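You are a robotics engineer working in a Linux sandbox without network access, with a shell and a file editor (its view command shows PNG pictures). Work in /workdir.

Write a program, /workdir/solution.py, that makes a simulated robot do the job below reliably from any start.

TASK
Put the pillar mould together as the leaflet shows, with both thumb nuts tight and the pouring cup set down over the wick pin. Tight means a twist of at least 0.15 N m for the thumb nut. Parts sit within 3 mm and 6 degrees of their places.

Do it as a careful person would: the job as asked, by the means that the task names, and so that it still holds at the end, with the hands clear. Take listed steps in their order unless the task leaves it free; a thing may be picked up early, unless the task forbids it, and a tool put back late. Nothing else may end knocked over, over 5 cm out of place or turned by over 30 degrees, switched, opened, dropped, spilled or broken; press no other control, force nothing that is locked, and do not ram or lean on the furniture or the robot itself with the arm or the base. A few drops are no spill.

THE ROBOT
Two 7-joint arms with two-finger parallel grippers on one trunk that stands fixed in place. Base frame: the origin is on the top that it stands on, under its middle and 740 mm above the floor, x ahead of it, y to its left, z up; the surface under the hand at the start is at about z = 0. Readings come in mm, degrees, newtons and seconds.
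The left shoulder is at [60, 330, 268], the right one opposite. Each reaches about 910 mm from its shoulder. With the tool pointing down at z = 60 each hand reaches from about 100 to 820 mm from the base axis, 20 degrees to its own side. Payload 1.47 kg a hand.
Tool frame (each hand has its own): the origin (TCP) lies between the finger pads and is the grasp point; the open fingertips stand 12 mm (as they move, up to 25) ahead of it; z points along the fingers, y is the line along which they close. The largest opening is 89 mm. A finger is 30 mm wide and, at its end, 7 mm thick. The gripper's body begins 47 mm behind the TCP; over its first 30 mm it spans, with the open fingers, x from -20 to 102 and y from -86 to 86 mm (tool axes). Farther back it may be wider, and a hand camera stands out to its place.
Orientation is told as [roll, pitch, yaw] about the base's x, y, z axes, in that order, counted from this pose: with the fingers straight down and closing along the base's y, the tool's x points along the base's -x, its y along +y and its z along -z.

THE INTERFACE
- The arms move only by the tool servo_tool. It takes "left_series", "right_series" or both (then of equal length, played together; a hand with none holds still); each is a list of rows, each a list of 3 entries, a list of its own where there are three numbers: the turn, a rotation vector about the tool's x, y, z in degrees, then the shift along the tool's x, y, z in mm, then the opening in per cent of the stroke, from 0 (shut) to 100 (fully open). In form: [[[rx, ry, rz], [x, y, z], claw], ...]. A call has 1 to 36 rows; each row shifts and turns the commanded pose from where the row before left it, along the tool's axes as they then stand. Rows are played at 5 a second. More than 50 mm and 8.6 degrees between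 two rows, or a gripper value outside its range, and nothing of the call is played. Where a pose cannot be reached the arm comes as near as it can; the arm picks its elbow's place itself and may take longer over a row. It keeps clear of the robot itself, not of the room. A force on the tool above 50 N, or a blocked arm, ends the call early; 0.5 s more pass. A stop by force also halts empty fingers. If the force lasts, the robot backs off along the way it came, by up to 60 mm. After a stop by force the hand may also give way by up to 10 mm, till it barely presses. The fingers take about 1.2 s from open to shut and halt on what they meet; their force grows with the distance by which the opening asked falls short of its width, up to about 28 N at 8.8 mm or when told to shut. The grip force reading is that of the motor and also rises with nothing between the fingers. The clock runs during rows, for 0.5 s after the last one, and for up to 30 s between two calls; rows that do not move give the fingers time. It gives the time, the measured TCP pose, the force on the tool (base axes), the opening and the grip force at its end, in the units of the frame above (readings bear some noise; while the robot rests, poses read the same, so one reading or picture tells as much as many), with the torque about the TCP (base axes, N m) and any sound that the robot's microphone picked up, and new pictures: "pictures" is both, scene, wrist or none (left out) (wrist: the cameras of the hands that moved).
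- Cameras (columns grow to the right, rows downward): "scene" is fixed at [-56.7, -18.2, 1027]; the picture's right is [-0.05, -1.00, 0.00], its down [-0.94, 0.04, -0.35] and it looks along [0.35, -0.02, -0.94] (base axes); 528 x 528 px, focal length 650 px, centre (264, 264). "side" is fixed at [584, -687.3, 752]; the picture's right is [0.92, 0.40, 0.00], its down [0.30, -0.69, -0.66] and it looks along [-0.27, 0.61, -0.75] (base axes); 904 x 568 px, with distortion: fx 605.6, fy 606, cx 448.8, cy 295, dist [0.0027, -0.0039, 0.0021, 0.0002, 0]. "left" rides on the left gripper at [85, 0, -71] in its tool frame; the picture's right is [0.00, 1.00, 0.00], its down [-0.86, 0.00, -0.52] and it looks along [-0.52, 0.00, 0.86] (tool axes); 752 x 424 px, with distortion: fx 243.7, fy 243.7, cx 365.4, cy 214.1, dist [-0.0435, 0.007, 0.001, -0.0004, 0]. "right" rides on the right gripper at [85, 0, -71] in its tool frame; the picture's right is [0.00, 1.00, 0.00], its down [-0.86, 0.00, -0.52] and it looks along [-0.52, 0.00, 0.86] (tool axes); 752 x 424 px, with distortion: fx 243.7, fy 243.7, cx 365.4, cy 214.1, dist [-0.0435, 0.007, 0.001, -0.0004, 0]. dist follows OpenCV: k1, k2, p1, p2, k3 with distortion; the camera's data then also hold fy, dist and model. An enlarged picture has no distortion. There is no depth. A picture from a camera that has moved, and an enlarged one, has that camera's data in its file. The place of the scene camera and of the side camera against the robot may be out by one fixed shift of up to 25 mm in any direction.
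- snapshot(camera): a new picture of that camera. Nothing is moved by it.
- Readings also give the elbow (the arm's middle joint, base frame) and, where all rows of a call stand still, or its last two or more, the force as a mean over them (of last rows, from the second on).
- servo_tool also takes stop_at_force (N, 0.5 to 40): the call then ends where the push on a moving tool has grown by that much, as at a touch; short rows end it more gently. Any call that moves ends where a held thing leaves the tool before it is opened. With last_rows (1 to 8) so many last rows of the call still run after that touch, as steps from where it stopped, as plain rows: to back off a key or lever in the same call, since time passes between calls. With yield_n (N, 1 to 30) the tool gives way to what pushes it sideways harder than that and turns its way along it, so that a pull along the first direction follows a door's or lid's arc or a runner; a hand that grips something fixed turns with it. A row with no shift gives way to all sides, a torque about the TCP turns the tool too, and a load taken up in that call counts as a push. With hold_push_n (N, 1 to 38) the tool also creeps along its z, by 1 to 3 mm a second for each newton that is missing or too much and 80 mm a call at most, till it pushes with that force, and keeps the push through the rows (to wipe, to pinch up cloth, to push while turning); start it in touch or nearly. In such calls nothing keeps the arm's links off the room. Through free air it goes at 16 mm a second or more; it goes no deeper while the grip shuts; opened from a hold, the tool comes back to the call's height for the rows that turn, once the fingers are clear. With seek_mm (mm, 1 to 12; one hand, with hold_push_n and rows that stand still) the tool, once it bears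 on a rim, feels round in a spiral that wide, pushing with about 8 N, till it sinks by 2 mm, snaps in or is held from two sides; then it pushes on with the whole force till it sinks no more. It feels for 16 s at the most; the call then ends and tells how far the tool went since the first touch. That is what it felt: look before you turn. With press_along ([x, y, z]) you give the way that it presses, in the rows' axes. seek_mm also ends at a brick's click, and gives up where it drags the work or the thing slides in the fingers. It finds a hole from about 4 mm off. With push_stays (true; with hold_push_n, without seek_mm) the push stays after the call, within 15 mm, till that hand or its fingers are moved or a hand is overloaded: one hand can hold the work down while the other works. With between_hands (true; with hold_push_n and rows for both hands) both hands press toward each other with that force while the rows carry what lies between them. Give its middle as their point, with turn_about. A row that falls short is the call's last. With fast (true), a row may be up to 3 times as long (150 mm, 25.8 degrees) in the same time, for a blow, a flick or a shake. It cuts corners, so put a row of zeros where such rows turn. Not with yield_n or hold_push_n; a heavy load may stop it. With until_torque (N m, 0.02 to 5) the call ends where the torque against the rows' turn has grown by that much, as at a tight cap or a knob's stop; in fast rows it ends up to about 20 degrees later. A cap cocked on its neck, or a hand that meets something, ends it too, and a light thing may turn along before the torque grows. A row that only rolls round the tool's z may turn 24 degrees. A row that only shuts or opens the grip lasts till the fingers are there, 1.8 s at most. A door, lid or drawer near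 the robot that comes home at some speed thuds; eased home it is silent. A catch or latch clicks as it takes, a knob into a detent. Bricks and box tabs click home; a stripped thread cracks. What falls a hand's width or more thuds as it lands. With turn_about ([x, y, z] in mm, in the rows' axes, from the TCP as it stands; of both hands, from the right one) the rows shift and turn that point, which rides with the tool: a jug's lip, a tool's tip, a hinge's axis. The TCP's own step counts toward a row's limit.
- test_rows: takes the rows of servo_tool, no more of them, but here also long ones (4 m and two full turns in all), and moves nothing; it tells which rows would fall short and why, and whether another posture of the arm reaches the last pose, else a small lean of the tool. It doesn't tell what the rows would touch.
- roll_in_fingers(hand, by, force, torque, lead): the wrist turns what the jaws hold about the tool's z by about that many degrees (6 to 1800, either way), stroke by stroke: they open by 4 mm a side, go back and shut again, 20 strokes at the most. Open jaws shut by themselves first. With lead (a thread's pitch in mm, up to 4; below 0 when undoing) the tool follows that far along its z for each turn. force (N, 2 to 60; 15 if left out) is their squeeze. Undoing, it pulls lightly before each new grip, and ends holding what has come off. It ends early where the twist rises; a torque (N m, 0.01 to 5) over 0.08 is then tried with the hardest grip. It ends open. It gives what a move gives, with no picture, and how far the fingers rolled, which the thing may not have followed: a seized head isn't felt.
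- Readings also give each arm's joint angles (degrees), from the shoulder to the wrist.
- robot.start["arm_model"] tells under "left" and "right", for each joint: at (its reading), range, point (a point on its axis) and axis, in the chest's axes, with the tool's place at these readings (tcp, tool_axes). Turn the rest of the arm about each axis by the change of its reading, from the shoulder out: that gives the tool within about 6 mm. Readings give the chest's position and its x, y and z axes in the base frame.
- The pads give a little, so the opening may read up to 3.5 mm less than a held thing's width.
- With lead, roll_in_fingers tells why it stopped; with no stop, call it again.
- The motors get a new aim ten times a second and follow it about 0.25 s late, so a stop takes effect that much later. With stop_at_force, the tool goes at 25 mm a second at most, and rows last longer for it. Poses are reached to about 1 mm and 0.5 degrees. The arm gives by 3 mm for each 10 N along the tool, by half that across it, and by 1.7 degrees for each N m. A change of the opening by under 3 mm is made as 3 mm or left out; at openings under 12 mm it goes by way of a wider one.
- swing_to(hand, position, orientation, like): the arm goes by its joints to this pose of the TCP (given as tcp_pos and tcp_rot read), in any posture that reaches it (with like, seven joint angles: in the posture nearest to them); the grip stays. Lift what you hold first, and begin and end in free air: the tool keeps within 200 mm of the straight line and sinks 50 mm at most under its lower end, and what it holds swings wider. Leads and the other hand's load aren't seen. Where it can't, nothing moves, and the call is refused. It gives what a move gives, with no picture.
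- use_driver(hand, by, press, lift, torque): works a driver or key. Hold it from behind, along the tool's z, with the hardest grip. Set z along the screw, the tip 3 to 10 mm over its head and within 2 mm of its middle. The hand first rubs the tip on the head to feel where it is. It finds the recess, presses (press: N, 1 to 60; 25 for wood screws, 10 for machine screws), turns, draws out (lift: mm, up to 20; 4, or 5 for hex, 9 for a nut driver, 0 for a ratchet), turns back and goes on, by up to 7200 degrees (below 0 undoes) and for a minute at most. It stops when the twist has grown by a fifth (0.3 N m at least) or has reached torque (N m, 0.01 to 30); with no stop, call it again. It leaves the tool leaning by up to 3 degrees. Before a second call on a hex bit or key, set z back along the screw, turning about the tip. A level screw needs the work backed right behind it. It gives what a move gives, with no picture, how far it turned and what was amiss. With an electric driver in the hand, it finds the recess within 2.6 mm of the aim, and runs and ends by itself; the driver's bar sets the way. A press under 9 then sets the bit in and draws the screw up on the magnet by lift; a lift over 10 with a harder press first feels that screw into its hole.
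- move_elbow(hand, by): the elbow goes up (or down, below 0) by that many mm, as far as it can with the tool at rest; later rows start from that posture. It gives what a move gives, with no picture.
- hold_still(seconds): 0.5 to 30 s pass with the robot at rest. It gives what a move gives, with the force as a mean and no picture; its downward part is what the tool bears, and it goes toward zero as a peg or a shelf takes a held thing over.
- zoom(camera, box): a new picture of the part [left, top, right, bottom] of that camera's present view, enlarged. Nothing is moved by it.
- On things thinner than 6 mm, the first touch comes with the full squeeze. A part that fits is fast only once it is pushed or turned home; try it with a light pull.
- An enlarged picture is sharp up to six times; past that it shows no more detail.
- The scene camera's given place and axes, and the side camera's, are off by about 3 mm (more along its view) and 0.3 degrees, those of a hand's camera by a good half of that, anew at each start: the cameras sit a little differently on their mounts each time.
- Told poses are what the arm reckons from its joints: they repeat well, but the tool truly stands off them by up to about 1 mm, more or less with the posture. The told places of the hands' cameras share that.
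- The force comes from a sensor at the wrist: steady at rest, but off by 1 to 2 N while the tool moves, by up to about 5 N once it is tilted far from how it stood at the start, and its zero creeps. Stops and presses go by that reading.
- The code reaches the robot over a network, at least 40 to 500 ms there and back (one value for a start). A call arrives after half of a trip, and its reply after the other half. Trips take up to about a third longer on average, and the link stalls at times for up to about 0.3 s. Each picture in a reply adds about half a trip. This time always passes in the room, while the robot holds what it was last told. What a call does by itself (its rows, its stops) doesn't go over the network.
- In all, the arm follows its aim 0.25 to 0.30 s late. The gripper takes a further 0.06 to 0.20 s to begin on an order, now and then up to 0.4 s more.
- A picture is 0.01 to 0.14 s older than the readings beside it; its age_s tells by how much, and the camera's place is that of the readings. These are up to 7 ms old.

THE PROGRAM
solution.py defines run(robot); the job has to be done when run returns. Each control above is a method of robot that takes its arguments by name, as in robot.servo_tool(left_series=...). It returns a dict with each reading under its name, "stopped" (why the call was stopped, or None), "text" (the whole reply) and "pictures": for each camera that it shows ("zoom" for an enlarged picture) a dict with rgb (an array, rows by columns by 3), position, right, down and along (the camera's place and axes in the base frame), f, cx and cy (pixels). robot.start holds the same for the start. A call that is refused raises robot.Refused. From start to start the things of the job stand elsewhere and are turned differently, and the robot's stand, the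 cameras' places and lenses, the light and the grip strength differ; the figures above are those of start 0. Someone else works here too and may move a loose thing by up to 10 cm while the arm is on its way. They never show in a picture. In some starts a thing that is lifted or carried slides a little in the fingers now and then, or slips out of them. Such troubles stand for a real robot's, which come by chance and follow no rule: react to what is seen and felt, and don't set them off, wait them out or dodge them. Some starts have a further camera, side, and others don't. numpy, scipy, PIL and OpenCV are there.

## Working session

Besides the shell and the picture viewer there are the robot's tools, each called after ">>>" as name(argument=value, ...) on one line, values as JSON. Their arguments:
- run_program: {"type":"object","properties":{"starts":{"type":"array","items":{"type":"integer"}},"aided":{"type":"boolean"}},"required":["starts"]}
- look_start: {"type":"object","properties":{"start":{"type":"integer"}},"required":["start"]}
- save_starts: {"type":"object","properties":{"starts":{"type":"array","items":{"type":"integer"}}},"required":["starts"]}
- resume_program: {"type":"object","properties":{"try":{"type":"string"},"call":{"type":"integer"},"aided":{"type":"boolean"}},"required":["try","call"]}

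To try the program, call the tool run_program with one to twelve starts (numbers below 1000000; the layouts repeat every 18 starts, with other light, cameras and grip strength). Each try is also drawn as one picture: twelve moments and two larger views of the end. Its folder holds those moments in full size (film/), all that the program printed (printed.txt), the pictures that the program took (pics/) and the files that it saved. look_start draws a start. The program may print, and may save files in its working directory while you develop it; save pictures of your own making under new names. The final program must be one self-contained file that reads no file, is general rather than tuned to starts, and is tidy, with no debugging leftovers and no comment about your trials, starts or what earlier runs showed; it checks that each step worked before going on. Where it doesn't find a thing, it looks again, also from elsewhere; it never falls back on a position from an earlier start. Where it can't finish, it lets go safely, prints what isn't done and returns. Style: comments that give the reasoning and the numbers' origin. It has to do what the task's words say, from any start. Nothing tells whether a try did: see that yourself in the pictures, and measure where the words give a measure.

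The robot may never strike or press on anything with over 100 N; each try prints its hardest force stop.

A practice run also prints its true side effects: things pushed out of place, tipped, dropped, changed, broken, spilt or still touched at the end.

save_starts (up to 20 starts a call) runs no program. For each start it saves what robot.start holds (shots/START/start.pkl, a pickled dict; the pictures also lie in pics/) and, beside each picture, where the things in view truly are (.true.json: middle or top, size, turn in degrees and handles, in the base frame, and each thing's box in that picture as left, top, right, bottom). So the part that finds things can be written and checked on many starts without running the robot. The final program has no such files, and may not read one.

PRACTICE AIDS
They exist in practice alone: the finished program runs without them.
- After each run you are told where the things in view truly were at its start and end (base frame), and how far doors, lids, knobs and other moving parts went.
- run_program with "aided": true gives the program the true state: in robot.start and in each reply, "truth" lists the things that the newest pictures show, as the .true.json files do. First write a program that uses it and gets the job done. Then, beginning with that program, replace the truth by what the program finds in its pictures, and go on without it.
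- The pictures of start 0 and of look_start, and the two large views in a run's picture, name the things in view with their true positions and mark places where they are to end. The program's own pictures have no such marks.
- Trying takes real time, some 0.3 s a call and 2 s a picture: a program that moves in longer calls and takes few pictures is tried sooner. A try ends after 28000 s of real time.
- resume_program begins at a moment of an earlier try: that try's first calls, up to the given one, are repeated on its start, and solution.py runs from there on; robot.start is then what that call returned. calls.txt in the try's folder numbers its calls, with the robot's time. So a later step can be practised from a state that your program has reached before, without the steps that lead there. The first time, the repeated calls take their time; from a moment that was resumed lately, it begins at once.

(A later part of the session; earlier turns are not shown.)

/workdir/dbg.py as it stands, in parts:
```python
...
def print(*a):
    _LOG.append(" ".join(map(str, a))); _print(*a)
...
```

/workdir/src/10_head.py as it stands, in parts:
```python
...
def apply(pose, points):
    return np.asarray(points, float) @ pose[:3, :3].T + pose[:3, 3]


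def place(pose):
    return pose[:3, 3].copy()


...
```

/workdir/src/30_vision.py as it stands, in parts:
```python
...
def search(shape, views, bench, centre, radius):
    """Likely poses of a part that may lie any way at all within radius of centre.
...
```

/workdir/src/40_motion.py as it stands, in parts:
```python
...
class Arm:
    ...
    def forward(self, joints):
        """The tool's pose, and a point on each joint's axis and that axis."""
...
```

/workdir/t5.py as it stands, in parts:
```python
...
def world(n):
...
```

>>> run_program(starts=[37,40], aided=true)

```text
start 37: the program ran to its end; ended at 1437 s after 680 calls; force stops 0; side effects: none; picture: runs/032_start37/film.png
truly, at the start (base frame, mm): wick pin middle [413.0, 180.0, 75.0], turned -90.0 degrees; mould half middle [223.0, -45.0, 49.0], turned -137.0 degrees; mould half middle [224.0, 248.0, 49.0], turned 103.0 degrees; clamp collar middle [298.0, -190.0, 21.0], turned -90.0 degrees; top plate middle [403.0, -190.0, 21.0], turned -90.0 degrees; pouring cup middle [349.0, 339.0, 25.0], turned -142.0 degrees; thumb nut middle [495.0, -86.0, 16.0], turned -179.0 degrees; thumb nut middle [540.0, -253.0, 12.0], turned 96.0 degrees; mould base middle [363.0, 30.0, 70.0], turned -90.0 degrees; grey work board middle [373.0, 30.0, 17.0], turned -90.0 degrees; pillar mould leaflet middle [649.0, 34.0, 133.0], turned -90.0 degrees
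truly, at the end (base frame, mm): wick pin middle [363.0, 30.0, 75.0], turned -120.0 degrees; mould half middle [374.0, 30.0, 67.0], turned -90.0 degrees; mould half middle [352.0, 30.0, 67.0], turned 90.0 degrees; clamp collar middle [363.0, 30.0, 71.0], turned -90.0 degrees; top plate middle [363.0, 30.0, 111.0], turned -90.0 degrees; pouring cup middle [363.0, 30.0, 124.0], turned 75.0 degrees; thumb nut middle [363.0, -26.0, 122.0], turned -101.0 degrees; thumb nut middle [363.0, 86.0, 122.0], turned -164.0 degrees
SHOVE mould half (223.86,247.94,48.67) yaw 102.97 tilt 0.03 [ 27. -48.  -0.]
Setback while trying to fit the first mould half: the left arm finds no way to a pose.
SHOVE top plate (403.04,-189.86,20.67) yaw 89.92 tilt 0.04 [55. -0. -0.]
SHOVE thumb nut (539.97,-252.62,11.85) yaw 87.27 tilt 53.80 [ -0. -55.  -0.]
SHOVE pouring cup (348.72,339.00,24.42) yaw 158.86 tilt 0.06 [ -0. -55.  -0.]
The mould is put together, both nuts are tight and the cup is on.
cpu 133 pictures 169 calls 676

start 40: the program ran to its end; ended at 5026 s after 2782 calls; force stops 0; side effects: none; picture: runs/032_start40/film.png
truly, at the start (base frame, mm): wick pin middle [413.0, 230.0, 75.0], turned -90.0 degrees; mould half middle [239.0, -8.0, 49.0], turned 100.0 degrees; mould half middle [159.0, 262.0, 11.0], turned 56.0 degrees; clamp collar middle [298.0, -140.0, 21.0], turned -90.0 degrees; top plate middle [403.0, -140.0, 21.0], turned -90.0 degrees; pouring cup middle [401.0, 361.0, 25.0], turned 139.0 degrees; thumb nut middle [452.0, 187.0, 16.0], turned 151.0 degrees; thumb nut middle [460.0, -192.0, 16.0], turned -136.0 degrees; mould base middle [363.0, 80.0, 70.0], turned -90.0 degrees; grey work board middle [373.0, 80.0, 17.0], turned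 -90.0 degrees; pillar mould leaflet middle [646.0, 83.0, 133.0], turned -92.0 degrees
truly, at the end (base frame, mm): wick pin middle [363.0, 80.0, 75.0], turned -120.0 degrees; mould half middle [352.0, 80.0, 67.0], turned 90.0 degrees; mould half middle [159.0, 262.0, 11.0], turned 56.0 degrees; clamp collar middle [298.0, -140.0, 21.0], turned -90.0 degrees; top plate middle [403.0, -140.0, 21.0], turned -90.0 degrees; pouring cup middle [401.0, 361.0, 25.0], turned 139.0 degrees; thumb nut middle [452.0, 187.0, 16.0], turned 151.0 degrees; thumb nut middle [460.0, -192.0, 16.0], turned -136.0 degrees
Setback while trying to fit the first mould half: the mould half is not where it was.
SHOVE mould half (239.31,-7.57,49.39) yaw 100.57 tilt 0.08 [-0. 55.  0.]
Setback while trying to fit the second mould half: the second mould half is not to be found.
Setback while trying to fit the second mould half: the second mould half does not come to lie so that it can be fitted.
Setback while trying to fit the second mould half: the second mould half does not come to lie so that it can be fitted.
Setback while trying to fit the second mould half: the second mould half does not come to lie so that it can be fitted.
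Setback while trying to fit the second mould half: the second mould half does not come to lie so that it can be fitted.
Setback while trying to fit the second mould half: the second mould half does not come to lie so that it can be fitted.
Setback while trying to fit the second mould half: the second mould half does not come to lie so that it can be fitted.
Setback while trying to fit the second mould half: the second mould half does not come to lie so that it can be fitted.
Setback while trying to fit the second mould half: the second mould half does not come to lie so that it can be fitted.
Setback while trying to fit the second mould half: the second mould half does not come to lie so that it can be fitted.
Setback while trying to fit the second mould half: the second mould half does not come to lie so that it can be fitted.
Setback while trying to fit the second mould half: the second mould half does not come to lie so that it can be fitted.
Setback while trying to fit the second mould half: the second mould half does not come to lie so that it can be fitted.
Setback while trying to fit the second mould half: the second mould half does not come to lie so that it can be fitted.
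Setback while trying to fit the second mould half: the second mould half does not come to lie so that it can be fitted.
Setback while trying to fit the second mould half: the second mould half does not come to lie so that it can be fitted.
Setback while trying to fit the second mould half: the second mould half does not come to lie so that it can be fitted.
Giving up: too many setbacks. Not done: fit the second mould half, fit the clamp collar, fit the top plate, fit the first thumb nut, tighten the first thumb nut, fit the second thumb nut, tighten the second thumb nut, fit the pouring cup, check the wick pin.
cpu 1367 pictures 1010 calls 2714
```

```bash
cd /workdir && cat L; grep -n "Setback\|NOTED\|not noted\|SEARCH\|STAGING\|SHOVE\|REFUSED" runs/032_start40/log.txt | cut -c1-230 | head -60
```

```text
#!/bin/bash
# L run_start [grep pattern] [cols] : compact log
r=${1%_*}; s=${1#*_}; [ "$r" = "$1" ] && s='*'
d=$(ls -d /workdir/runs/$(printf %03d $r)_start$s | head -1); shift
grep -vE "swing<|move<travel|set_opening<pick.*F\(-?0\.[0-9],-?0\.[0-9],-?0\.[0-9]\).*w(2[12]|6[3-9]|7[0-9]|4[23])" $d/log.txt | grep -E "${1:-.}" | cut -c1-${2:-200}
19:   NOTED recognise<holds_pin wick pin (412.08,230.88,74.48) yaw 90.17 tilt 0.38 truth [([413.0, 230.0, 75.0], -90.0, 0)]
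21:   NOTED glimpse<find_coloured mould half (158.08,262.04,11.22) yaw 55.71 tilt 89.91 truth [([239.0, -8.0, 49.0], 100.0, 0), ([159.0, 262.0, 11.0], 56.0, 90)]
23:   NOTED glimpse<find_coloured mould half (238.97,-7.63,48.48) yaw 100.35 tilt 0.09 truth [([239.0, -8.0, 49.0], 100.0, 0), ([159.0, 262.0, 11.0], 56.0, 90)]
25:   NOTED glimpse<find_coloured clamp collar (298.48,-140.55,21.02) yaw 90.26 tilt 0.36 truth [([298.0, -140.0, 21.0], -90.0, 0)]
28:   NOTED glimpse<find_coloured thumb nut (451.85,188.09,18.00) yaw 0.00 tilt 0.08 truth [([452.0, 187.0, 16.0], 151.0, 0), ([460.0, -192.0, 16.0], -136.0, 0)]
31:   NOTED glimpse<find_coloured thumb nut (460.82,-191.17,16.54) yaw 0.01 tilt 0.12 truth [([452.0, 187.0, 16.0], 151.0, 0), ([460.0, -192.0, 16.0], -136.0, 0)]
34:   NOTED glimpse<find_coloured pouring cup (400.34,361.89,25.04) yaw -0.00 tilt 0.08 truth [([401.0, 361.0, 25.0], 139.0, 0)]
36:   NOTED glimpse<find_plate top plate (403.80,-139.99,22.03) yaw 90.36 tilt 0.26 truth [([403.0, -140.0, 21.0], -90.0, 0)]
73:   REFUSED swing_to swing<swing_along (158,262,195) (0,0,60) (10,-91,15,172,15,99,-108) it found no way there; nothing moved
75:   REFUSED swing_to swing<swing_along (158,262,195) (0,0,60) (10,-91,15,172,15,99,-108) it found no way there; nothing moved
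78:   REFUSED swing_to swing<swing_along (158,262,195) (0,0,60) (10,-91,15,172,15,99,-108) it found no way there; nothing moved
82:   REFUSED swing_to swing<swing_along (158,262,195) (0,0,60) (10,-91,15,172,15,99,-108) it found no way there; nothing moved
83:   REFUSED swing_to swing<swing_along (158,262,195) (0,0,180) (10,-91,15,172,15,99,12) it found no way there; nothing moved
85:   REFUSED swing_to swing<swing_along (158,262,195) (0,0,180) (10,-91,15,172,15,99,12) it found no way there; nothing moved
88:   REFUSED swing_to swing<swing_along (158,262,195) (0,0,180) (10,-91,15,172,15,99,12) it found no way there; nothing moved
92:   REFUSED swing_to swing<swing_along (158,262,195) (0,0,180) (10,-91,15,172,15,99,12) it found no way there; nothing moved
93:   REFUSED swing_to swing<swing_along (158,262,195) (0,0,-80) (10,-91,15,172,15,99,112) it found no way there; nothing moved
95:   REFUSED swing_to swing<swing_along (158,262,195) (0,0,-80) (10,-91,15,172,15,99,112) it found no way there; nothing moved
98:   REFUSED swing_to swing<swing_along (158,262,195) (0,0,-80) (10,-91,15,172,15,99,112) it found no way there; nothing moved
102:   REFUSED swing_to swing<swing_along (158,262,195) (0,0,-80) (10,-91,15,172,15,99,112) it found no way there; nothing moved
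104:Setback while trying to fit the first mould half: the mould half is not where it was.
110:   NOTED recognise<survey mould half (239.02,-8.70,48.82) yaw 100.55 tilt 0.06 truth [([239.0, -8.0, 49.0], 100.0, 0), ([159.0, 262.0, 11.0], 56.0, 90)]
112:   NOTED recognise<survey clamp collar (298.77,-140.38,21.14) yaw 90.37 tilt 0.31 truth [([298.0, -140.0, 21.0], -90.0, 0)]
115:   NOTED recognise<survey thumb nut (451.96,188.31,18.64) yaw 0.00 tilt 0.06 truth [([452.0, 187.0, 16.0], 151.0, 0), ([460.0, -192.0, 16.0], -135.0, 0)]
118:   NOTED recognise<survey thumb nut (461.04,-191.45,16.89) yaw -0.00 tilt 0.16 truth [([452.0, 187.0, 16.0], 151.0, 0), ([460.0, -192.0, 16.0], -135.0, 0)]
120:   NOTED recognise<survey pouring cup (400.40,361.74,25.00) yaw -0.00 tilt 0.06 truth [([401.0, 361.0, 25.0], 139.0, 0)]
122:   NOTED recognise<survey top plate (403.93,-139.96,21.67) yaw 90.33 tilt 0.25 truth [([403.0, -140.0, 21.0], -90.0, 0)]
144:   REFUSED swing_to swing<swing_along (200,212,195) (0,0,60) (-9,-81,35,165,35,93,-120) it found no way there; nothing moved
146:   REFUSED swing_to swing<swing_along (200,212,195) (0,0,60) (-9,-81,35,165,35,93,-120) it found no way there; nothing moved
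149:   REFUSED swing_to swing<swing_along (200,212,195) (0,0,60) (-9,-81,35,165,35,93,-120) it found no way there; nothing moved
153:   REFUSED swing_to swing<swing_along (200,212,195) (0,0,60) (-9,-81,35,165,35,93,-120) it found no way there; nothing moved
156:   fit46 SEARCH mould half at (200,212,40) r125 2 views 12 guesses cpu 2.3 truth [([239.0, -8.0, 49.0], 100.0, 0), ([159.0, 262.0, 11.0], 56.0, 90)]
178:   REFUSED swing_to swing<swing_along (158,262,195) (0,0,40) (10,-90,15,172,15,99,-128) it found no way there; nothing moved
180:   REFUSED swing_to swing<swing_along (158,262,195) (0,0,40) (10,-90,15,172,15,99,-128) it found no way there; nothing moved
183:   REFUSED swing_to swing<swing_along (158,262,195) (0,0,40) (10,-90,15,172,15,99,-128) it found no way there; nothing moved
187:   REFUSED swing_to swing<swing_along (158,262,195) (0,0,40) (10,-90,15,172,15,99,-128) it found no way there; nothing moved
188:   REFUSED swing_to swing<swing_along (158,262,195) (0,0,160) (10,-90,15,172,15,99,-8) it found no way there; nothing moved
190:   REFUSED swing_to swing<swing_along (158,262,195) (0,0,160) (10,-90,15,172,15,99,-8) it found no way there; nothing moved
193:   REFUSED swing_to swing<swing_along (158,262,195) (0,0,160) (10,-90,15,172,15,99,-8) it found no way there; nothing moved
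197:   REFUSED swing_to swing<swing_along (158,262,195) (0,0,160) (10,-90,15,172,15,99,-8) it found no way there; nothing moved
198:   REFUSED swing_to swing<swing_along (158,262,195) (0,0,-60) (10,-90,15,172,15,99,132) it found no way there; nothing moved
200:   REFUSED swing_to swing<swing_along (158,262,195) (0,0,-60) (10,-90,15,172,15,99,132) it found no way there; nothing moved
203:   REFUSED swing_to swing<swing_along (158,262,195) (0,0,-60) (10,-90,15,172,15,99,132) it found no way there; nothing moved
207:   REFUSED swing_to swing<swing_along (158,262,195) (0,0,-60) (10,-90,15,172,15,99,132) it found no way there; nothing moved
212:   fit68 SEARCH mould half at (363,80,40) r125 3 views 12 guesses cpu 2.4 truth [([239.0, -8.0, 49.0], 100.0, 0), ([159.0, 262.0, 11.0], 56.0, 90)]
238:   fit90 SEARCH mould half at (364,-100,40) r125 3 views 12 guesses cpu 2.7 truth [([239.0, -8.0, 49.0], 100.0, 0), ([159.0, 262.0, 11.0], 56.0, 90)]
261:   fit109 SEARCH mould half at (362,260,40) r125 3 views 12 guesses cpu 2.6 truth [([239.0, -8.0, 49.0], 100.0, 0), ([159.0, 262.0, 11.0], 56.0, 90)]
284:   fit128 SEARCH mould half at (365,-280,40) r125 3 views 12 guesses cpu 2.7 truth [([239.0, -8.0, 49.0], 100.0, 0), ([159.0, 262.0, 11.0], 56.0, 90)]
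307:   fit147 SEARCH mould half at (361,440,40) r125 3 views 12 guesses cpu 2.2 truth [([239.0, -8.0, 49.0], 100.0, 0), ([159.0, 262.0, 11.0], 56.0, 90)]
332:   fit169 SEARCH mould half at (193,79,40) r125 3 views 12 guesses cpu 2.6 truth [([239.0, -8.0, 49.0], 100.0, 0), ([159.0, 262.0, 11.0], 56.0, 90)]
351:   REFUSED swing_to swing<swing_along (158,262,195) (0,0,100) (10,-91,15,172,15,99,-68) it found no way there; nothing moved
353:   REFUSED swing_to swing<swing_along (158,262,195) (0,0,100) (10,-91,15,172,15,99,-68) it found no way there; nothing moved
356:   REFUSED swing_to swing<swing_along (158,262,195) (0,0,100) (10,-91,15,172,15,99,-68) it found no way there; nothing moved
360:   REFUSED swing_to swing<swing_along (158,262,195) (0,0,100) (10,-91,15,172,15,99,-68) it found no way there; nothing moved
361:   REFUSED swing_to swing<swing_along (158,262,195) (0,0,-160) (10,-90,15,172,15,99,32) it found no way there; nothing moved
363:   REFUSED swing_to swing<swing_along (158,262,195) (0,0,-160) (10,-90,15,172,15,99,32) it found no way there; nothing moved
366:   REFUSED swing_to swing<swing_along (158,262,195) (0,0,-160) (10,-90,15,172,15,99,32) it found no way there; nothing moved
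370:   REFUSED swing_to swing<swing_along (158,262,195) (0,0,-160) (10,-90,15,172,15,99,32) it found no way there; nothing moved
371:   REFUSED swing_to swing<swing_along (158,262,195) (0,0,-120) (10,-91,15,172,15,99,72) it found no way there; nothing moved
373:   REFUSED swing_to swing<swing_along (158,262,195) (0,0,-120) (10,-91,15,172,15,99,72) it found no way there; nothing moved
```

```bash
cd /workdir && grep -n -B8 -A3 "Setback" runs/032_start37/log.txt | cut -c1-260 | head -40
```

```text
180-   REFUSED swing_to swing<swing_along (206,295,193) (-25,0,-60) (-47,-58,35,157,28,102,86) it found no way there; nothing moved
181-#124 t225 swing<swing_along L (439.9,400.3,540.4) (0.2,0.0,-180.0) F(-0.1,-0.2,0.1) Tz0.0 w14.1 q[-5, -2, -5, 65, 0, 117, -10]
182-#125 t228 swing<swing_along L (205.8,295.0,332.9) (-25.0,-0.1,-59.8) F(0.0,0.2,0.0) Tz0.02 w14.1 q[-48, -54, 24, 135, 19, 121, 89]
183-   REFUSED swing_to swing<swing_along (206,295,193) (-25,0,-60) (-47,-58,35,157,28,102,86) it found no way there; nothing moved
184-#126 t231 swing<swing_along L (440.6,399.9,540.5) (-0.1,0.0,179.8) F(-0.2,0.0,0.2) Tz0.01 w14.1 q[-12, -2, 2, 65, 0, 117, -11]
185-#127 t233 swing<swing_along L (399.6,219.8,330.0) (-0.1,0.0,179.9) F(-0.3,-0.1,0.1) Tz0.0 w14.1 q[17, -24, 1, 123, 0, 80, 18]
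186-#128 t235 swing<swing_along L (206.3,295.2,333.1) (-25.0,0.0,-59.7) F(-0.1,0.2,0.1) Tz0.02 w14.1 q[-49, -53, 24, 134, 19, 121, 89]
187-   REFUSED swing_to swing<swing_along (206,295,193) (-25,0,-60) (-47,-58,35,157,28,102,86) it found no way there; nothing moved
188:Setback while trying to fit the first mould half: the left arm finds no way to a pose.
189-#129 t239 swing<swing_along L (222.7,-45.2,194.5) (-0.3,0.1,-160.1) F(0.0,0.0,0.2) Tz0.0 w14.1 q[64, -9, 2, 132, 0, 57, 86]
190-   fit112 review<confirm mould half (222.84,-44.80,48.89) yaw -137.13 tilt 0.06 share 0.99 moved (0.0,-0.0,0.0) (0.1,0.0,0.1)
191-   fit113 review<confirm mould half (222.92,-44.87,49.09) yaw -137.02 tilt 0.06 share 0.98 moved (0.1,-0.1,0.2) (-0.1,0.0,0.1)
```

```bash
cd /workdir && cat > t19.py <<'EOF'
from t5 import *
import re
job=world(0); H={h.name[0].upper():h for h in job.hands}
acc={};ref={}
for f in sorted(glob.glob('runs/0[123]*/log.txt')):
    for l in open(f):
        m=re.search(r'swing\S* ([LR]) \(([^)]*)\) \(([^)]*)\).* q\[([^]]*)\]',l)
        if m and 'STOP' not in l:
            q=tuple(map(float,m[4].split(','))); acc[(m[1],q)]=f
        m=re.search(r'REFUSED swing_to \S+ \(([^)]*)\) \(([^)]*)\) \(([^)]*)\) (.*)',l)
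        if m and m[3]:
            q=tuple(map(float,m[3].split(','))); p=np.array(list(map(float,m[1].split(','))))
            k=min(H,key=lambda k:math.dist(place(H[k].arm.forward(np.array(q))[0]),p))
            ref.setdefault((k,q),[0,f,m[4]])[0]+=1
print(len(acc),len(ref))
def feat(k,q):
    a=H[k].arm; q=np.array(q); tool,pts,ax=a.forward(q)
    body=apply(tool,[(0,0,z) for z in range(-320,0,20)])
    return q[3],np.linalg.norm(pts[4]-a.shoulder),np.linalg.norm(body-a.shoulder,axis=1).min(),np.linalg.norm(body-pts[1],axis=1).min()
A=np.array([feat(*k) for k in acc]); K=list(acc)
print('accepted, most folded:')
for i in np.argsort(-A[:,0])[:14]: print(K[i][0],np.array(K[i][1]).astype(int),A[i].round(),place(H[K[i][0]].arm.forward(np.array(K[i][1]))[0]).round())
print('refused:')
seen=set()
for k,v in sorted(ref.items(),key=lambda kv:-kv[0][1][3]):
    key=(k[0],tuple(np.round(np.array(k[1][:6])/4)))
    if key in seen: continue
    seen.add(key); print(k[0],np.array(k[1]).astype(int),np.round(feat(*k)),place(H[k[0]].arm.forward(np.array(k[1]))[0]).round(),v[0],v[1][5:17],v[2][:25])
print(H['L'].arm.range, H['L'].arm.points.round())
EOF
python3 t19.py
```

```text
3822 87
accepted, most folded:
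L [  0 -82   0 172   0  91 -41] [172. 180. 133. 133.] [191. 330. 190.]
L [-52 -81  -1 171   0  90   8] [171. 186. 138. 138.] [145. 438. 196.]
L [-52 -82  -1 171  -1  90   8] [171. 186. 138. 138.] [142. 441. 199.]
L [-53 -81  -1 171  -1  90   7] [171. 186. 138. 138.] [140. 442. 196.]
L [-52 -81  -1 171   0  90   7] [171. 186. 138. 138.] [145. 438. 196.]
L [ -1 -82   0 171   0  91 -41] [171. 186. 135. 135.] [194. 332. 197.]
R [  0 -81  14 170  14  90   2] [170. 191. 146. 146.] [ 198. -280.  198.]
L [-41 -69   1 169   1  81 120] [169. 196. 169. 169.] [189. 437. 191.]
L [-40 -69   1 169   0  81   0] [169. 196. 169. 169.] [188. 438. 191.]
L [ -37  -69   -2  169   -2   81 -138] [169. 196. 169. 169.] [189. 437. 191.]
R [ 16 -42   2 169 -61  37  95] [169. 196. 247. 247.] [ 400. -305.  198.]
R [ -14  -35   13  169  -58    3 -108] [169. 196. 237. 237.] [ 440. -307.  195.]
L [ 16 -72  15 168  14  83 -20] [168. 201. 171. 171.] [201. 233. 197.]
L [ 15 -72  15 168  15  84  59] [168. 201. 169. 169.] [198. 233. 196.]
refused:
L [  14  -95   15  172   15  103 -124] [172. 180. 107. 107.] [141. 261. 194.] 8 028_start32/ it found no way there; no
R [   1  -99   15  172   15  106 -117] [172. 180.  99.  99.] [ 146. -282.  197.] 4 028_start32/ it found no way there; no
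L [  10  -91   15  172   15   99 -108] [172. 180. 118. 118.] [157. 264. 192.] 4 032_start40/ it found no way there; no
L [  10  -90   15  172   15   99 -128] [172. 180. 118. 118.] [156. 264. 190.] 4 032_start40/ it found no way there; no
L [  0 -95  15 172  15 103 -98] [172. 180. 107. 107.] [155. 283. 194.] 4 032_start40/ it found no way there; no
L [ -53  -81    0  171    0   90 -133] [171. 186. 138. 138.] [142. 440. 196.] 4 028_start32/ it found no way there; no
R [  -1  -81   15  170   15   91 -118] [170. 191. 144. 144.] [ 194. -279.  196.] 4 032_start40/ it found no way there; no
L [  -9  -81   35  165   35   93 -120] [165. 217. 183. 183.] [201. 213. 194.] 4 032_start40/ it found no way there; no
L [  -9  -81   35  165   35   94 -100] [165. 217. 180. 180.] [197. 213. 192.] 4 032_start40/ it found no way there; no
L [-47 -58  35 157  28 102  86] [157. 258. 167. 167.] [207. 295. 195.] 4 032_start37/ it found no way there; no
R [ 25 -18  -1 139  41  29 -21] [139. 346. 410. 410.] [492. -99. 289.] 1 024_start112 it found no way there; no
R [ 16 -18   6 138  44  30 -24] [138. 351. 413. 413.] [ 502. -110.  295.] 1 024_start112 it found no way there; no
R [ 34 -18  -8 138  38  30 -18] [138. 351. 416. 416.] [484. -81. 294.] 1 024_start112 it found no way there; no
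R [ 18 -24   0 123   0  80  18] [123. 419. 369. 369.] [ 402. -219.  335.] 4 023_start26/ it found no way there; no
R [ -1 -25  15 123   6  81  12] [123. 419. 366. 366.] [ 400. -221.  333.] 2 023_start26/ it found no way there; no
R [ 37 -25 -15 123  -6  81  24] [123. 419. 366. 366.] [ 399. -218.  333.] 2 023_start26/ it found no way there; no
R [ 77   5   0 117   0  58 -43] [117. 444. 485. 485.] [169. 143. 193.] 12 024_start104 it found no way there; no
R [  77    6    0  116    0   58 -103] [116. 448. 490. 490.] [170. 148. 191.] 1 028_start32/ it found no way there; no
R [ 84  13   0 115 -58  52 -70] [115. 452. 510. 510.] [242. 207. 200.] 3 023_start27/ it found no way there; no
R [ 74  21  15 107 110 -35 -84] [107. 483. 419. 419.] [266. 217. 209.] 3 023_start27/ it found no way there; no
R [-17  16   0 107  29  93  35] [107. 483. 424. 424.] [ 473. -329.  196.] 1 023_start28/ it found no way there; no
R [ 82  14   0 105   0  61 102] [105. 491. 535. 535.] [134. 200. 195.] 8 028_start32/ it found no way there; no
R [ 74  16   0 102   0  62 -86] [102. 502. 546. 546.] [210. 195. 196.] 4 023_start26/ it found no way there; no
R [  73   17    0  100    0   62 -107] [100. 509. 555. 555.] [223. 202. 201.] 4 023_start26/ it found no way there; no
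R [ 78  18   0 100   0  63  78] [100. 509. 552. 552.] [174. 209. 190.] 4 024_start104 it found no way there; no
L [  77   20    0   97    0   63 -103] [ 97. 519. 566. 566.] [ 187. -222.  192.] 2 032_start40/ it found no way there; no
R [ 82  12   0  85   0  83 162] [ 85. 557. 544. 544.] [135. 202. 332.] 2 028_start32/ it found no way there; no
L [  77   18    0   76    0   86 -103] [ 76. 581. 571. 571.] [ 187. -219.  337.] 2 032_start40/ it found no way there; no
R [ 52  23  -1  74 -30 118 -45] [ 74. 586. 472. 472.] [433. -69. 341.] 1 029_start33/ it found no way there; no
[[-175.  175.]
 [-116.  118.]
 [-175.  175.]
 [  -3.  181.]
 [-175.  175.]
 [ -95.  178.]
 [-175.  175.]] [[ 60. 330. 268.]
 [ 60. 330. 268.]
 [ 48. 336. 561.]
 [ 93. 308. 563.]
 [390. 125. 523.]
 [390. 125. 523.]
 [455.  85. 426.]]
```

```bash
cd /workdir && grep -n "Setback\|NOTED.*half\|not noted\|STAGING\|SHOVE" runs/032_start40/log.txt | cut -c1-170 | sed -n 5,22p; n=$(grep -n "does not come to lie" runs/032_start40/log.txt | head -1 | cut -d: -f1); sed -n "$((n-42)),$((n))p" runs/032_start40/log.txt | cut -c1-190
```

```text
559:   NOTED examine<doubt mould half (239.31,-7.57,49.39) yaw 100.57 tilt 0.08 truth [([239.0, -8.0, 49.0], 100.0, 0), ([159.0, 262.0, 11.0], 56.0, 90)]
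560:SHOVE mould half (239.31,-7.57,49.39) yaw 100.57 tilt 0.08 [-0. 55.  0.]
620:   NOTED examine<doubt mould half (242.16,25.08,48.92) yaw 91.85 tilt 0.11 truth [([242.0, 24.0, 49.0], 92.0, 0), ([159.0, 262.0, 11.0], 56.0, 90)]
655:Setback while trying to fit the second mould half: the second mould half is not to be found.
746:   NOTED examine<hunt mould half (158.20,261.99,11.06) yaw 55.63 tilt 89.86 truth [([352.0, 80.0, 67.0], 90.0, 0), ([159.0, 262.0, 11.0], 56.0, 90)]
750:   STAGING mould half (158.20,261.99,11.06) yaw 55.63 tilt 89.86 -> right w56 c2.1 mould half (484.48,-113.85,20.00) yaw 180.00 tilt 90.00 cpu 1
801:   NOTED examine<doubt mould half (158.24,262.20,11.12) yaw 55.64 tilt 89.82 truth [([352.0, 80.0, 67.0], 90.0, 0), ([159.0, 262.0, 11.0], 56.0, 90)]
802:   STAGING mould half (158.24,262.20,11.12) yaw 55.64 tilt 89.82 -> right w56 c2.1 mould half (484.48,-113.85,20.00) yaw 180.00 tilt 90.00 cpu 1
852:   NOTED examine<doubt mould half (158.22,262.20,11.29) yaw 55.64 tilt 89.89 truth [([352.0, 80.0, 67.0], 90.0, 0), ([159.0, 262.0, 11.0], 56.0, 90)]
853:   STAGING mould half (158.22,262.20,11.29) yaw 55.64 tilt 89.89 -> right w56 c2.1 mould half (484.48,-113.85,20.00) yaw 180.00 tilt 90.00 cpu 1
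904:   NOTED examine<doubt mould half (158.37,262.00,10.86) yaw 55.64 tilt 89.83 truth [([352.0, 80.0, 67.0], 90.0, 0), ([159.0, 262.0, 11.0], 56.0, 90)]
905:   STAGING mould half (158.37,262.00,10.86) yaw 55.64 tilt 89.83 -> right w56 c2.1 mould half (484.48,-113.85,20.00) yaw 180.00 tilt 90.00 cpu 1
955:   NOTED examine<doubt mould half (158.36,262.25,10.71) yaw 55.64 tilt 89.81 truth [([352.0, 80.0, 67.0], 90.0, 0), ([159.0, 262.0, 11.0], 56.0, 90)]
956:   STAGING mould half (158.36,262.25,10.71) yaw 55.64 tilt 89.81 -> right w56 c2.1 mould half (484.48,-113.85,20.00) yaw 180.00 tilt 90.00 cpu 1
1009:   NOTED examine<doubt mould half (158.29,262.14,10.96) yaw 55.66 tilt 89.84 truth [([352.0, 80.0, 67.0], 90.0, 0), ([159.0, 262.0, 11.0], 56.0, 90)]
1010:   STAGING mould half (158.29,262.14,10.96) yaw 55.66 tilt 89.84 -> right w56 c2.1 mould half (484.48,-113.85,20.00) yaw 180.00 tilt 90.00 cpu 1
1061:   NOTED examine<doubt mould half (158.47,261.96,11.02) yaw 55.64 tilt 89.85 truth [([352.0, 80.0, 67.0], 90.0, 0), ([159.0, 262.0, 11.0], 56.0, 90)]
1062:Setback while trying to fit the second mould half: the second mould half does not come to lie so that it can be fitted.
   fit631 examine<doubt mould half (159.39,261.78,40.48) yaw -16.46 tilt 0.03 share 0.30 moved (0.2,1.0,0.5) (-0.0,0.0,3.5)
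   fit632 examine<doubt mould half (162.21,262.06,38.51) yaw -15.13 tilt 4.77 share 0.30 moved (3.0,1.3,-1.5) (1.1,-4.6,5.0)
   fit633 examine<doubt mould half (158.50,261.90,11.32) yaw -124.33 tilt 89.78 share 0.82 moved (-0.7,1.1,-8.4) (0.1,0.2,-4.3)
   fit634 examine<doubt mould half (158.48,261.92,11.23) yaw -124.33 tilt 89.63 share 0.83 moved (-0.7,1.2,-8.5) (0.1,0.4,-4.3)
   fit635 examine<doubt mould half (158.45,261.95,11.18) yaw 55.66 tilt 89.83 share 0.97 moved (-0.8,1.2,-8.6) (0.1,0.1,-4.3)
   fit636 examine<doubt mould half (160.37,260.34,28.07) yaw -45.70 tilt 90.04 share 0.30 moved (1.1,-0.4,0.1) (-0.0,-0.0,-0.5)
   fit637 examine<doubt mould half (158.95,261.53,26.54) yaw -151.15 tilt 89.96 share 0.35 moved (-0.3,0.8,-1.5) (-2.4,4.3,-0.7)
   fit638 examine<doubt mould half (158.90,260.48,27.93) yaw -10.77 tilt 89.91 share 0.34 moved (-0.3,-0.3,-0.1) (0.0,0.1,-1.7)
   fit639 examine<doubt mould half (159.02,260.95,24.52) yaw -24.45 tilt 87.20 share 0.34 moved (-0.2,0.2,-3.5) (1.4,3.3,-2.8)
   fit640 examine<doubt mould half (158.61,262.55,39.66) yaw 163.30 tilt 179.86 share 0.30 moved (-0.6,1.8,-0.3) (-0.1,0.1,3.3)
   fit641 examine<doubt mould half (158.40,260.80,38.32) yaw 159.85 tilt 175.02 share 0.30 moved (-0.8,0.0,-1.7) (-4.6,1.9,-0.1)
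   fit642 examine<doubt mould half (158.45,261.95,11.15) yaw 55.66 tilt 89.83 share 0.97 moved (0.4,-1.2,-2.7) (0.1,0.1,-0.7)
   fit643 examine<doubt mould half (158.44,261.95,11.13) yaw 55.66 tilt 89.82 share 0.97 moved (-0.6,-2.4,1.9) (0.1,0.1,-1.2)
   fit644 examine<doubt mould half (158.78,261.41,17.18) yaw 54.96 tilt 94.77 share 0.43 moved (0.7,0.8,-4.3) (-3.8,10.4,2.1)
   fit645 examine<doubt mould half (158.69,262.49,24.37) yaw 50.57 tilt 97.05 share 0.35 moved (-2.2,1.8,1.0) (-1.2,1.8,-0.2)
   fit646 examine<doubt mould half (158.48,261.92,11.23) yaw -124.33 tilt 89.63 share 0.82 moved (-0.3,1.1,-5.1) (3.7,21.0,1.5)
   fit647 examine<doubt mould half (158.53,260.09,24.01) yaw 20.06 tilt 89.98 share 0.34 moved (-2.0,0.9,-0.5) (-0.0,0.1,-1.2)
   fit648 examine<doubt mould half (158.22,261.34,20.26) yaw 49.31 tilt 96.47 share 0.34 moved (-2.3,2.1,-4.2) (-0.1,3.0,-0.0)
#581 t1159 swing<swing_along L (199.7,233.5,194.8) (0.0,0.1,59.9) F(0.3,0.3,-0.8) Tz-0.02 w88.9 q[14, -72, 16, 168, 16, 84, -103]
#584 t1163 swing<swing_along L (199.8,233.5,195.2) (0.0,0.0,140.2) F(0.1,0.3,-0.8) Tz-0.02 w88.9 q[17, -72, 14, 168, 14, 83, -20]
#587 t1167 swing<swing_along L (199.9,233.9,194.9) (-0.1,0.0,-140.0) F(0.2,0.1,-0.9) Tz-0.02 w88.9 q[15, -72, 16, 168, 15, 84, 58]
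   fit649 SEARCH mould half at (158,262,11) r75 3 views 12 guesses cpu 2.9 truth [([352.0, 80.0, 67.0], 90.0, 0), ([159.0, 262.0, 11.0], 56.0, 90)]
   fit650 examine<doubt mould half (158.47,261.96,11.02) yaw 55.64 tilt 89.85 share 0.98 moved (0.0,0.0,-0.1) (0.2,0.1,-0.0)
   fit651 examine<doubt mould half (159.39,262.54,40.43) yaw -17.19 tilt 0.17 share 0.22 moved (-0.4,1.2,0.4) (-0.1,-0.1,2.8)
   fit652 examine<doubt mould half (161.21,261.37,37.16) yaw -16.10 tilt 3.98 share 0.23 moved (1.5,0.1,-2.8) (-1.1,-3.8,3.9)
   fit653 examine<doubt mould half (158.48,261.95,11.09) yaw -124.35 tilt 89.85 share 0.79 moved (-1.3,0.7,-10.2) (0.1,0.1,-4.3)
   fit654 examine<doubt mould half (158.47,261.96,11.06) yaw -124.35 tilt 89.81 share 0.79 moved (-1.3,0.7,-10.2) (0.1,0.1,-4.3)
   fit655 examine<doubt mould half (158.48,261.95,11.04) yaw 55.64 tilt 89.85 share 0.98 moved (-1.3,0.7,-10.2) (0.2,0.1,-4.4)
   fit656 examine<doubt mould half (159.93,260.33,27.52) yaw -179.16 tilt 89.93 share 0.25 moved (0.2,-1.0,-0.5) (-0.0,0.1,-0.9)
   fit657 examine<doubt mould half (159.76,261.58,25.87) yaw -166.88 tilt 88.43 share 0.29 moved (0.0,0.3,-2.1) (-1.5,5.9,-1.8)
   fit658 examine<doubt mould half (159.46,262.23,27.56) yaw -4.49 tilt 89.94 share 0.27 moved (-0.3,0.9,-0.4) (0.0,0.1,-0.0)
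   fit659 examine<doubt mould half (159.56,262.28,24.82) yaw 11.74 tilt 88.35 share 0.26 moved (-0.2,1.0,-3.2) (-1.4,6.0,-2.8)
   fit660 examine<doubt mould half (159.13,263.74,38.82) yaw 158.88 tilt 179.85 share 0.22 moved (-0.6,2.4,-1.2) (-0.1,0.1,-1.1)
   fit661 examine<doubt mould half (157.39,262.88,38.87) yaw 158.04 tilt 175.95 share 0.20 moved (-2.4,1.6,-1.1) (-1.5,3.8,-1.9)
   fit662 examine<doubt mould half (158.48,261.95,11.03) yaw 55.64 tilt 89.85 share 0.98 moved (-0.4,0.3,-4.4) (0.2,0.1,2.5)
   fit663 examine<doubt mould half (158.47,261.95,11.02) yaw 55.64 tilt 89.85 share 0.98 moved (-0.4,-0.6,-3.6) (0.2,0.1,0.6)
   fit664 examine<doubt mould half (158.48,261.95,11.03) yaw 55.64 tilt 89.85 share 0.97 moved (0.5,-0.3,-4.7) (0.2,0.1,1.4)
   fit665 examine<doubt mould half (158.72,262.17,11.51) yaw 54.59 tilt 90.13 share 0.47 moved (-0.2,0.5,-5.7) (-11.3,13.1,5.8)
   fit666 examine<doubt mould half (158.54,261.66,13.83) yaw 55.25 tilt 90.25 share 0.44 moved (0.2,-0.1,-5.7) (-6.4,13.5,6.6)
   fit667 examine<doubt mould half (158.48,261.95,11.03) yaw 55.64 tilt 89.85 share 0.98 moved (-1.0,-0.2,-7.8) (0.2,0.1,4.7)
   fit668 examine<doubt mould half (158.47,261.96,11.02) yaw 55.64 tilt 89.85 share 0.98 moved (-0.0,-0.0,0.0) (0.2,0.1,-0.0)
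   NOTED examine<doubt mould half (158.47,261.96,11.02) yaw 55.64 tilt 89.85 truth [([352.0, 80.0, 67.0], 90.0, 0), ([159.0, 262.0, 11.0], 56.0, 90)]
Setback while trying to fit the second mould half: the second mould half does not come to lie so that it can be fitted.
```

```bash
cd /workdir && sed -n "750,760p" runs/032_start40/log.txt | cut -c1-200; echo; grep -n "STAGING\|pick\|confirm" runs/024_start112/log.txt | sed -n 1,40p | cut -c1-170; grep -c . runs/024_start112/log.txt; grep "Setback" runs/024_start112/log.txt
```

```text
   STAGING mould half (158.20,261.99,11.06) yaw 55.63 tilt 89.86 -> right w56 c2.1 mould half (484.48,-113.85,20.00) yaw 180.00 tilt 90.00 cpu 1
#469 t941 swing<swing_along L (439.5,401.0,400.6) (0.3,0.0,-179.9) F(0.3,0.3,-0.8) Tz-0.02 w88.9 q[-10, -16, 0, 105, 0, 91, -11]
   fit406 review<confirm mould half (158.20,261.99,11.10) yaw 55.64 tilt 89.90 share 0.79 moved (0.0,-0.0,0.0) (0.1,0.0,0.0)
   fit407 review<confirm mould half (158.20,261.99,11.10) yaw 55.63 tilt 89.89 share 0.79 moved (0.0,-0.0,0.0) (-0.0,-0.0,0.0)
   fit408 review<confirm mould half (158.23,262.11,11.17) yaw 55.78 tilt 89.89 share 0.27 moved (0.0,0.1,0.1) (-0.0,0.0,0.1)
#472 t946 swing<swing_along L (199.1,233.7,194.8) (-0.1,0.0,59.9) F(0.0,0.3,-0.5) Tz-0.02 w88.9 q[14, -73, 16, 168, 16, 84, -103]
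#475 t949 swing<swing_along L (199.4,233.7,194.8) (-0.1,0.0,140.0) F(0.1,0.1,-0.7) Tz-0.02 w88.9 q[17, -72, 14, 168, 14, 83, -20]
#478 t953 swing<swing_along L (199.4,234.1,195.0) (-0.1,0.1,-140.0) F(0.1,0.0,-0.7) Tz-0.02 w88.9 q[15, -72, 15, 168, 14, 84, 58]
   fit409 SEARCH mould half at (158,262,40) r100 3 views 12 guesses cpu 2.6 truth [([352.0, 80.0, 67.0], 90.0, 0), ([159.0, 262.0, 11.0], 56.0, 90)]
   fit410 examine<doubt mould half (158.16,262.18,11.13) yaw 55.65 tilt 89.86 share 0.97 moved (-0.0,0.2,0.0) (0.1,0.1,0.0)
   fit411 examine<doubt mould half (158.71,262.79,39.44) yaw -15.53 tilt 0.40 share 0.29 moved (-0.4,1.3,-0.6) (-0.3,0.3,4.5)

38:   fit16 review<confirm wick pin (412.29,230.24,74.44) yaw 90.27 tilt 0.38 share 0.99 moved (0.5,-0.6,-0.0) (-0.4,-0.2,0.0)
41:#49 t85 set_opening<pick L (412.5,230.8,192.4) (-0.1,0.1,150.2) F(0.0,0.0,-0.3) Tz0.01 w13.5
42:#50 t87 feel<pick L (412.3,230.6,172.7) (0.0,0.0,150.2) F(0.1,0.1,0.0) Tz0.0 w13.5 stop=4
43:   fit17 review<confirm wick pin (412.66,230.54,74.52) yaw 90.27 tilt 0.07 share 0.95 moved (0.7,0.6,0.1) (0.3,-0.3,0.0)
44:#53 t90 move<pick L (412.4,230.6,173.1) (-0.1,0.1,150.2) F(0.2,0.0,0.1) Tz0.0 w13.5
45:#54 t92 feel<pick L (411.8,230.3,147.1) (-0.1,0.0,150.2) F(0.1,0.2,0.1) Tz0.01 w13.5 stop=4
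46:#55 t93 feel<pick L (412.3,230.4,127.3) (-0.1,0.0,150.2) F(0.3,0.1,0.1) Tz0.01 w13.5 stop=4
47:#56 t95 set_opening<pick L (412.4,230.4,127.4) (-0.1,0.0,150.2) F(0.1,0.2,0.0) Tz0.01 w3.9
48:#57 t97 feel<pick L (412.3,230.8,157.9) (-0.1,0.1,150.2) F(0.1,0.1,-0.3) Tz0.0 w3.9 stop=15
73:   fit24 review<confirm mould half (239.19,-8.34,49.91) yaw 100.49 tilt 0.12 share 0.96 moved (1.1,-0.2,1.0) (0.0,0.1,0.1)
76:#89 t139 set_opening<pick L (233.1,-9.3,192.2) (0.1,-0.2,10.6) F(0.1,0.1,0.1) Tz0.01 w60.0
77:#90 t142 feel<pick L (233.5,-9.7,125.6) (0.1,-0.2,10.6) F(0.0,0.1,0.2) Tz0.01 w60.0 stop=4
78:   fit25 review<confirm mould half (239.25,-7.92,49.09) yaw 100.52 tilt 0.11 share 0.97 moved (0.1,0.4,-0.8) (-0.0,0.1,0.0)
79:#93 t145 move<pick L (233.5,-8.6,124.8) (0.1,-0.2,10.6) F(0.2,0.0,0.1) Tz0.02 w60.0
80:#94 t147 feel<pick L (233.7,-8.8,108.9) (0.2,-0.2,10.6) F(0.0,0.0,0.2) Tz0.01 w60.0 stop=4
81:#95 t148 feel<pick L (233.4,-9.0,89.6) (0.1,-0.2,10.6) F(0.2,0.1,0.0) Tz-0.01 w60.0 stop=4
82:#96 t151 set_opening<pick L (233.3,-9.0,90.2) (0.2,-0.2,10.6) F(-0.4,1.2,3.1) Tz0.0 w45.9
83:#97 t153 feel<pick L (233.2,-9.3,118.9) (0.2,-0.2,10.6) F(-0.1,0.1,-0.7) Tz0.01 w45.9 stop=15
103:   STAGING mould half (157.89,261.03,11.23) yaw 55.78 tilt 89.93 -> right w56 c2.1 mould half (483.69,-264.90,20.00) yaw 90.00 tilt 90.00 cpu 1
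147:   fit33 review<confirm mould half (157.59,260.54,11.25) yaw 55.56 tilt 89.92 share 0.99 moved (-0.3,-0.5,0.0) (0.0,0.1,-0.2)
150:#143 t231 set_opening<pick R (177.4,246.6,195.7) (0.0,-14.9,145.7) F(0.2,0.2,-0.6) Tz0.02 w66.0
151:#144 t237 feel<pick R (181.2,243.8,61.9) (0.1,-14.9,145.7) F(0.2,0.3,-0.8) Tz0.01 w66.0 stop=4
152:   fit34 review<confirm mould half (156.43,262.37,9.70) yaw 55.57 tilt 89.93 share 0.73 moved (-1.2,1.8,-1.6) (0.1,0.0,0.0)
153:   fit35 review<confirm mould half (156.42,262.37,9.70) yaw 55.57 tilt 89.92 share 0.73 moved (-1.2,1.8,-1.6) (0.1,-0.1,0.0)
154:#147 t240 move<pick R (179.9,246.0,60.8) (0.1,-14.9,145.7) F(0.1,0.2,-0.6) Tz0.01 w66.0
155:#148 t241 feel<pick R (180.2,245.2,46.4) (0.0,-14.9,145.7) F(0.2,0.3,-0.5) Tz0.0 w66.0 stop=4
156:#149 t243 feel<pick R (176.3,249.2,26.9) (0.1,-14.9,145.8) F(0.2,0.3,-0.8) Tz0.02 w66.0 stop=4
157:#150 t245 set_opening<pick R (176.6,248.9,27.8) (0.1,-14.9,145.7) F(0.2,0.5,-0.3) Tz0.02 w51.6
158:#151 t247 feel<pick R (175.8,248.3,56.9) (0.1,-14.9,145.7) F(0.1,0.1,-1.5) Tz0.0 w51.6 stop=15
166:   STAGING mould half (483.69,-264.90,20.00) yaw 90.00 tilt 90.00 -> right w56 c4.3 mould half (483.69,-264.90,49.00) yaw 45.00 tilt 0.00 cpu 1
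168:   fit37 review<confirm mould half (486.40,-265.42,20.47) yaw 90.04 tilt 89.98 share 0.99 moved (2.7,-0.5,0.5) (-0.4,0.0,0.0)
171:#164 t276 set_opening<pick R (490.5,-265.6,196.2) (0.3,45.1,-179.7) F(-1.8,-0.1,1.8) Tz0.01 w65.7
172:#165 t282 feel<pick R (476.9,-265.1,72.0) (0.7,45.1,-179.5) F(-1.7,0.1,1.8) Tz-0.01 w65.7 stop=4
173:   fit38 review<confirm mould half (486.47,-265.30,20.40) yaw 90.02 tilt 90.13 share 0.98 moved (0.1,0.1,-0.1) (-0.5,-0.1,-0.0)
174:#168 t284 move<pick R (476.7,-265.0,72.0) (0.7,45.0,-179.5) F(-1.6,0.1,1.8) Tz-0.01 w65.7
175:#169 t286 feel<pick R (477.1,-264.4,50.6) (0.7,45.0,-179.5) F(-1.5,0.0,1.8) Tz0.0 w65.7 stop=4
176:#170 t288 feel<pick R (491.3,-264.6,36.7) (0.7,45.0,-179.5) F(-1.7,0.0,1.8) Tz-0.01 w65.7 stop=4
177:#171 t290 set_opening<pick R (490.8,-264.8,37.4) (0.6,44.9,-179.5) F(-2.8,0.0,3.8) Tz-0.04 w51.6
178:#172 t292 feel<pick R (490.3,-264.9,65.8) (0.6,44.9,-179.5) F(-1.8,-0.1,0.9) Tz0.02 w51.6 stop=15
219:   STAGING mould half (486.39,-266.84,20.85) yaw 90.42 tilt 89.98 -> right w50 c2.6 mould half (483.69,-264.90,49.00) yaw 180.00 tilt 0.00 cpu 1
538
Setback while trying to fit the second mould half: the right arm finds no way to a pose.
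```

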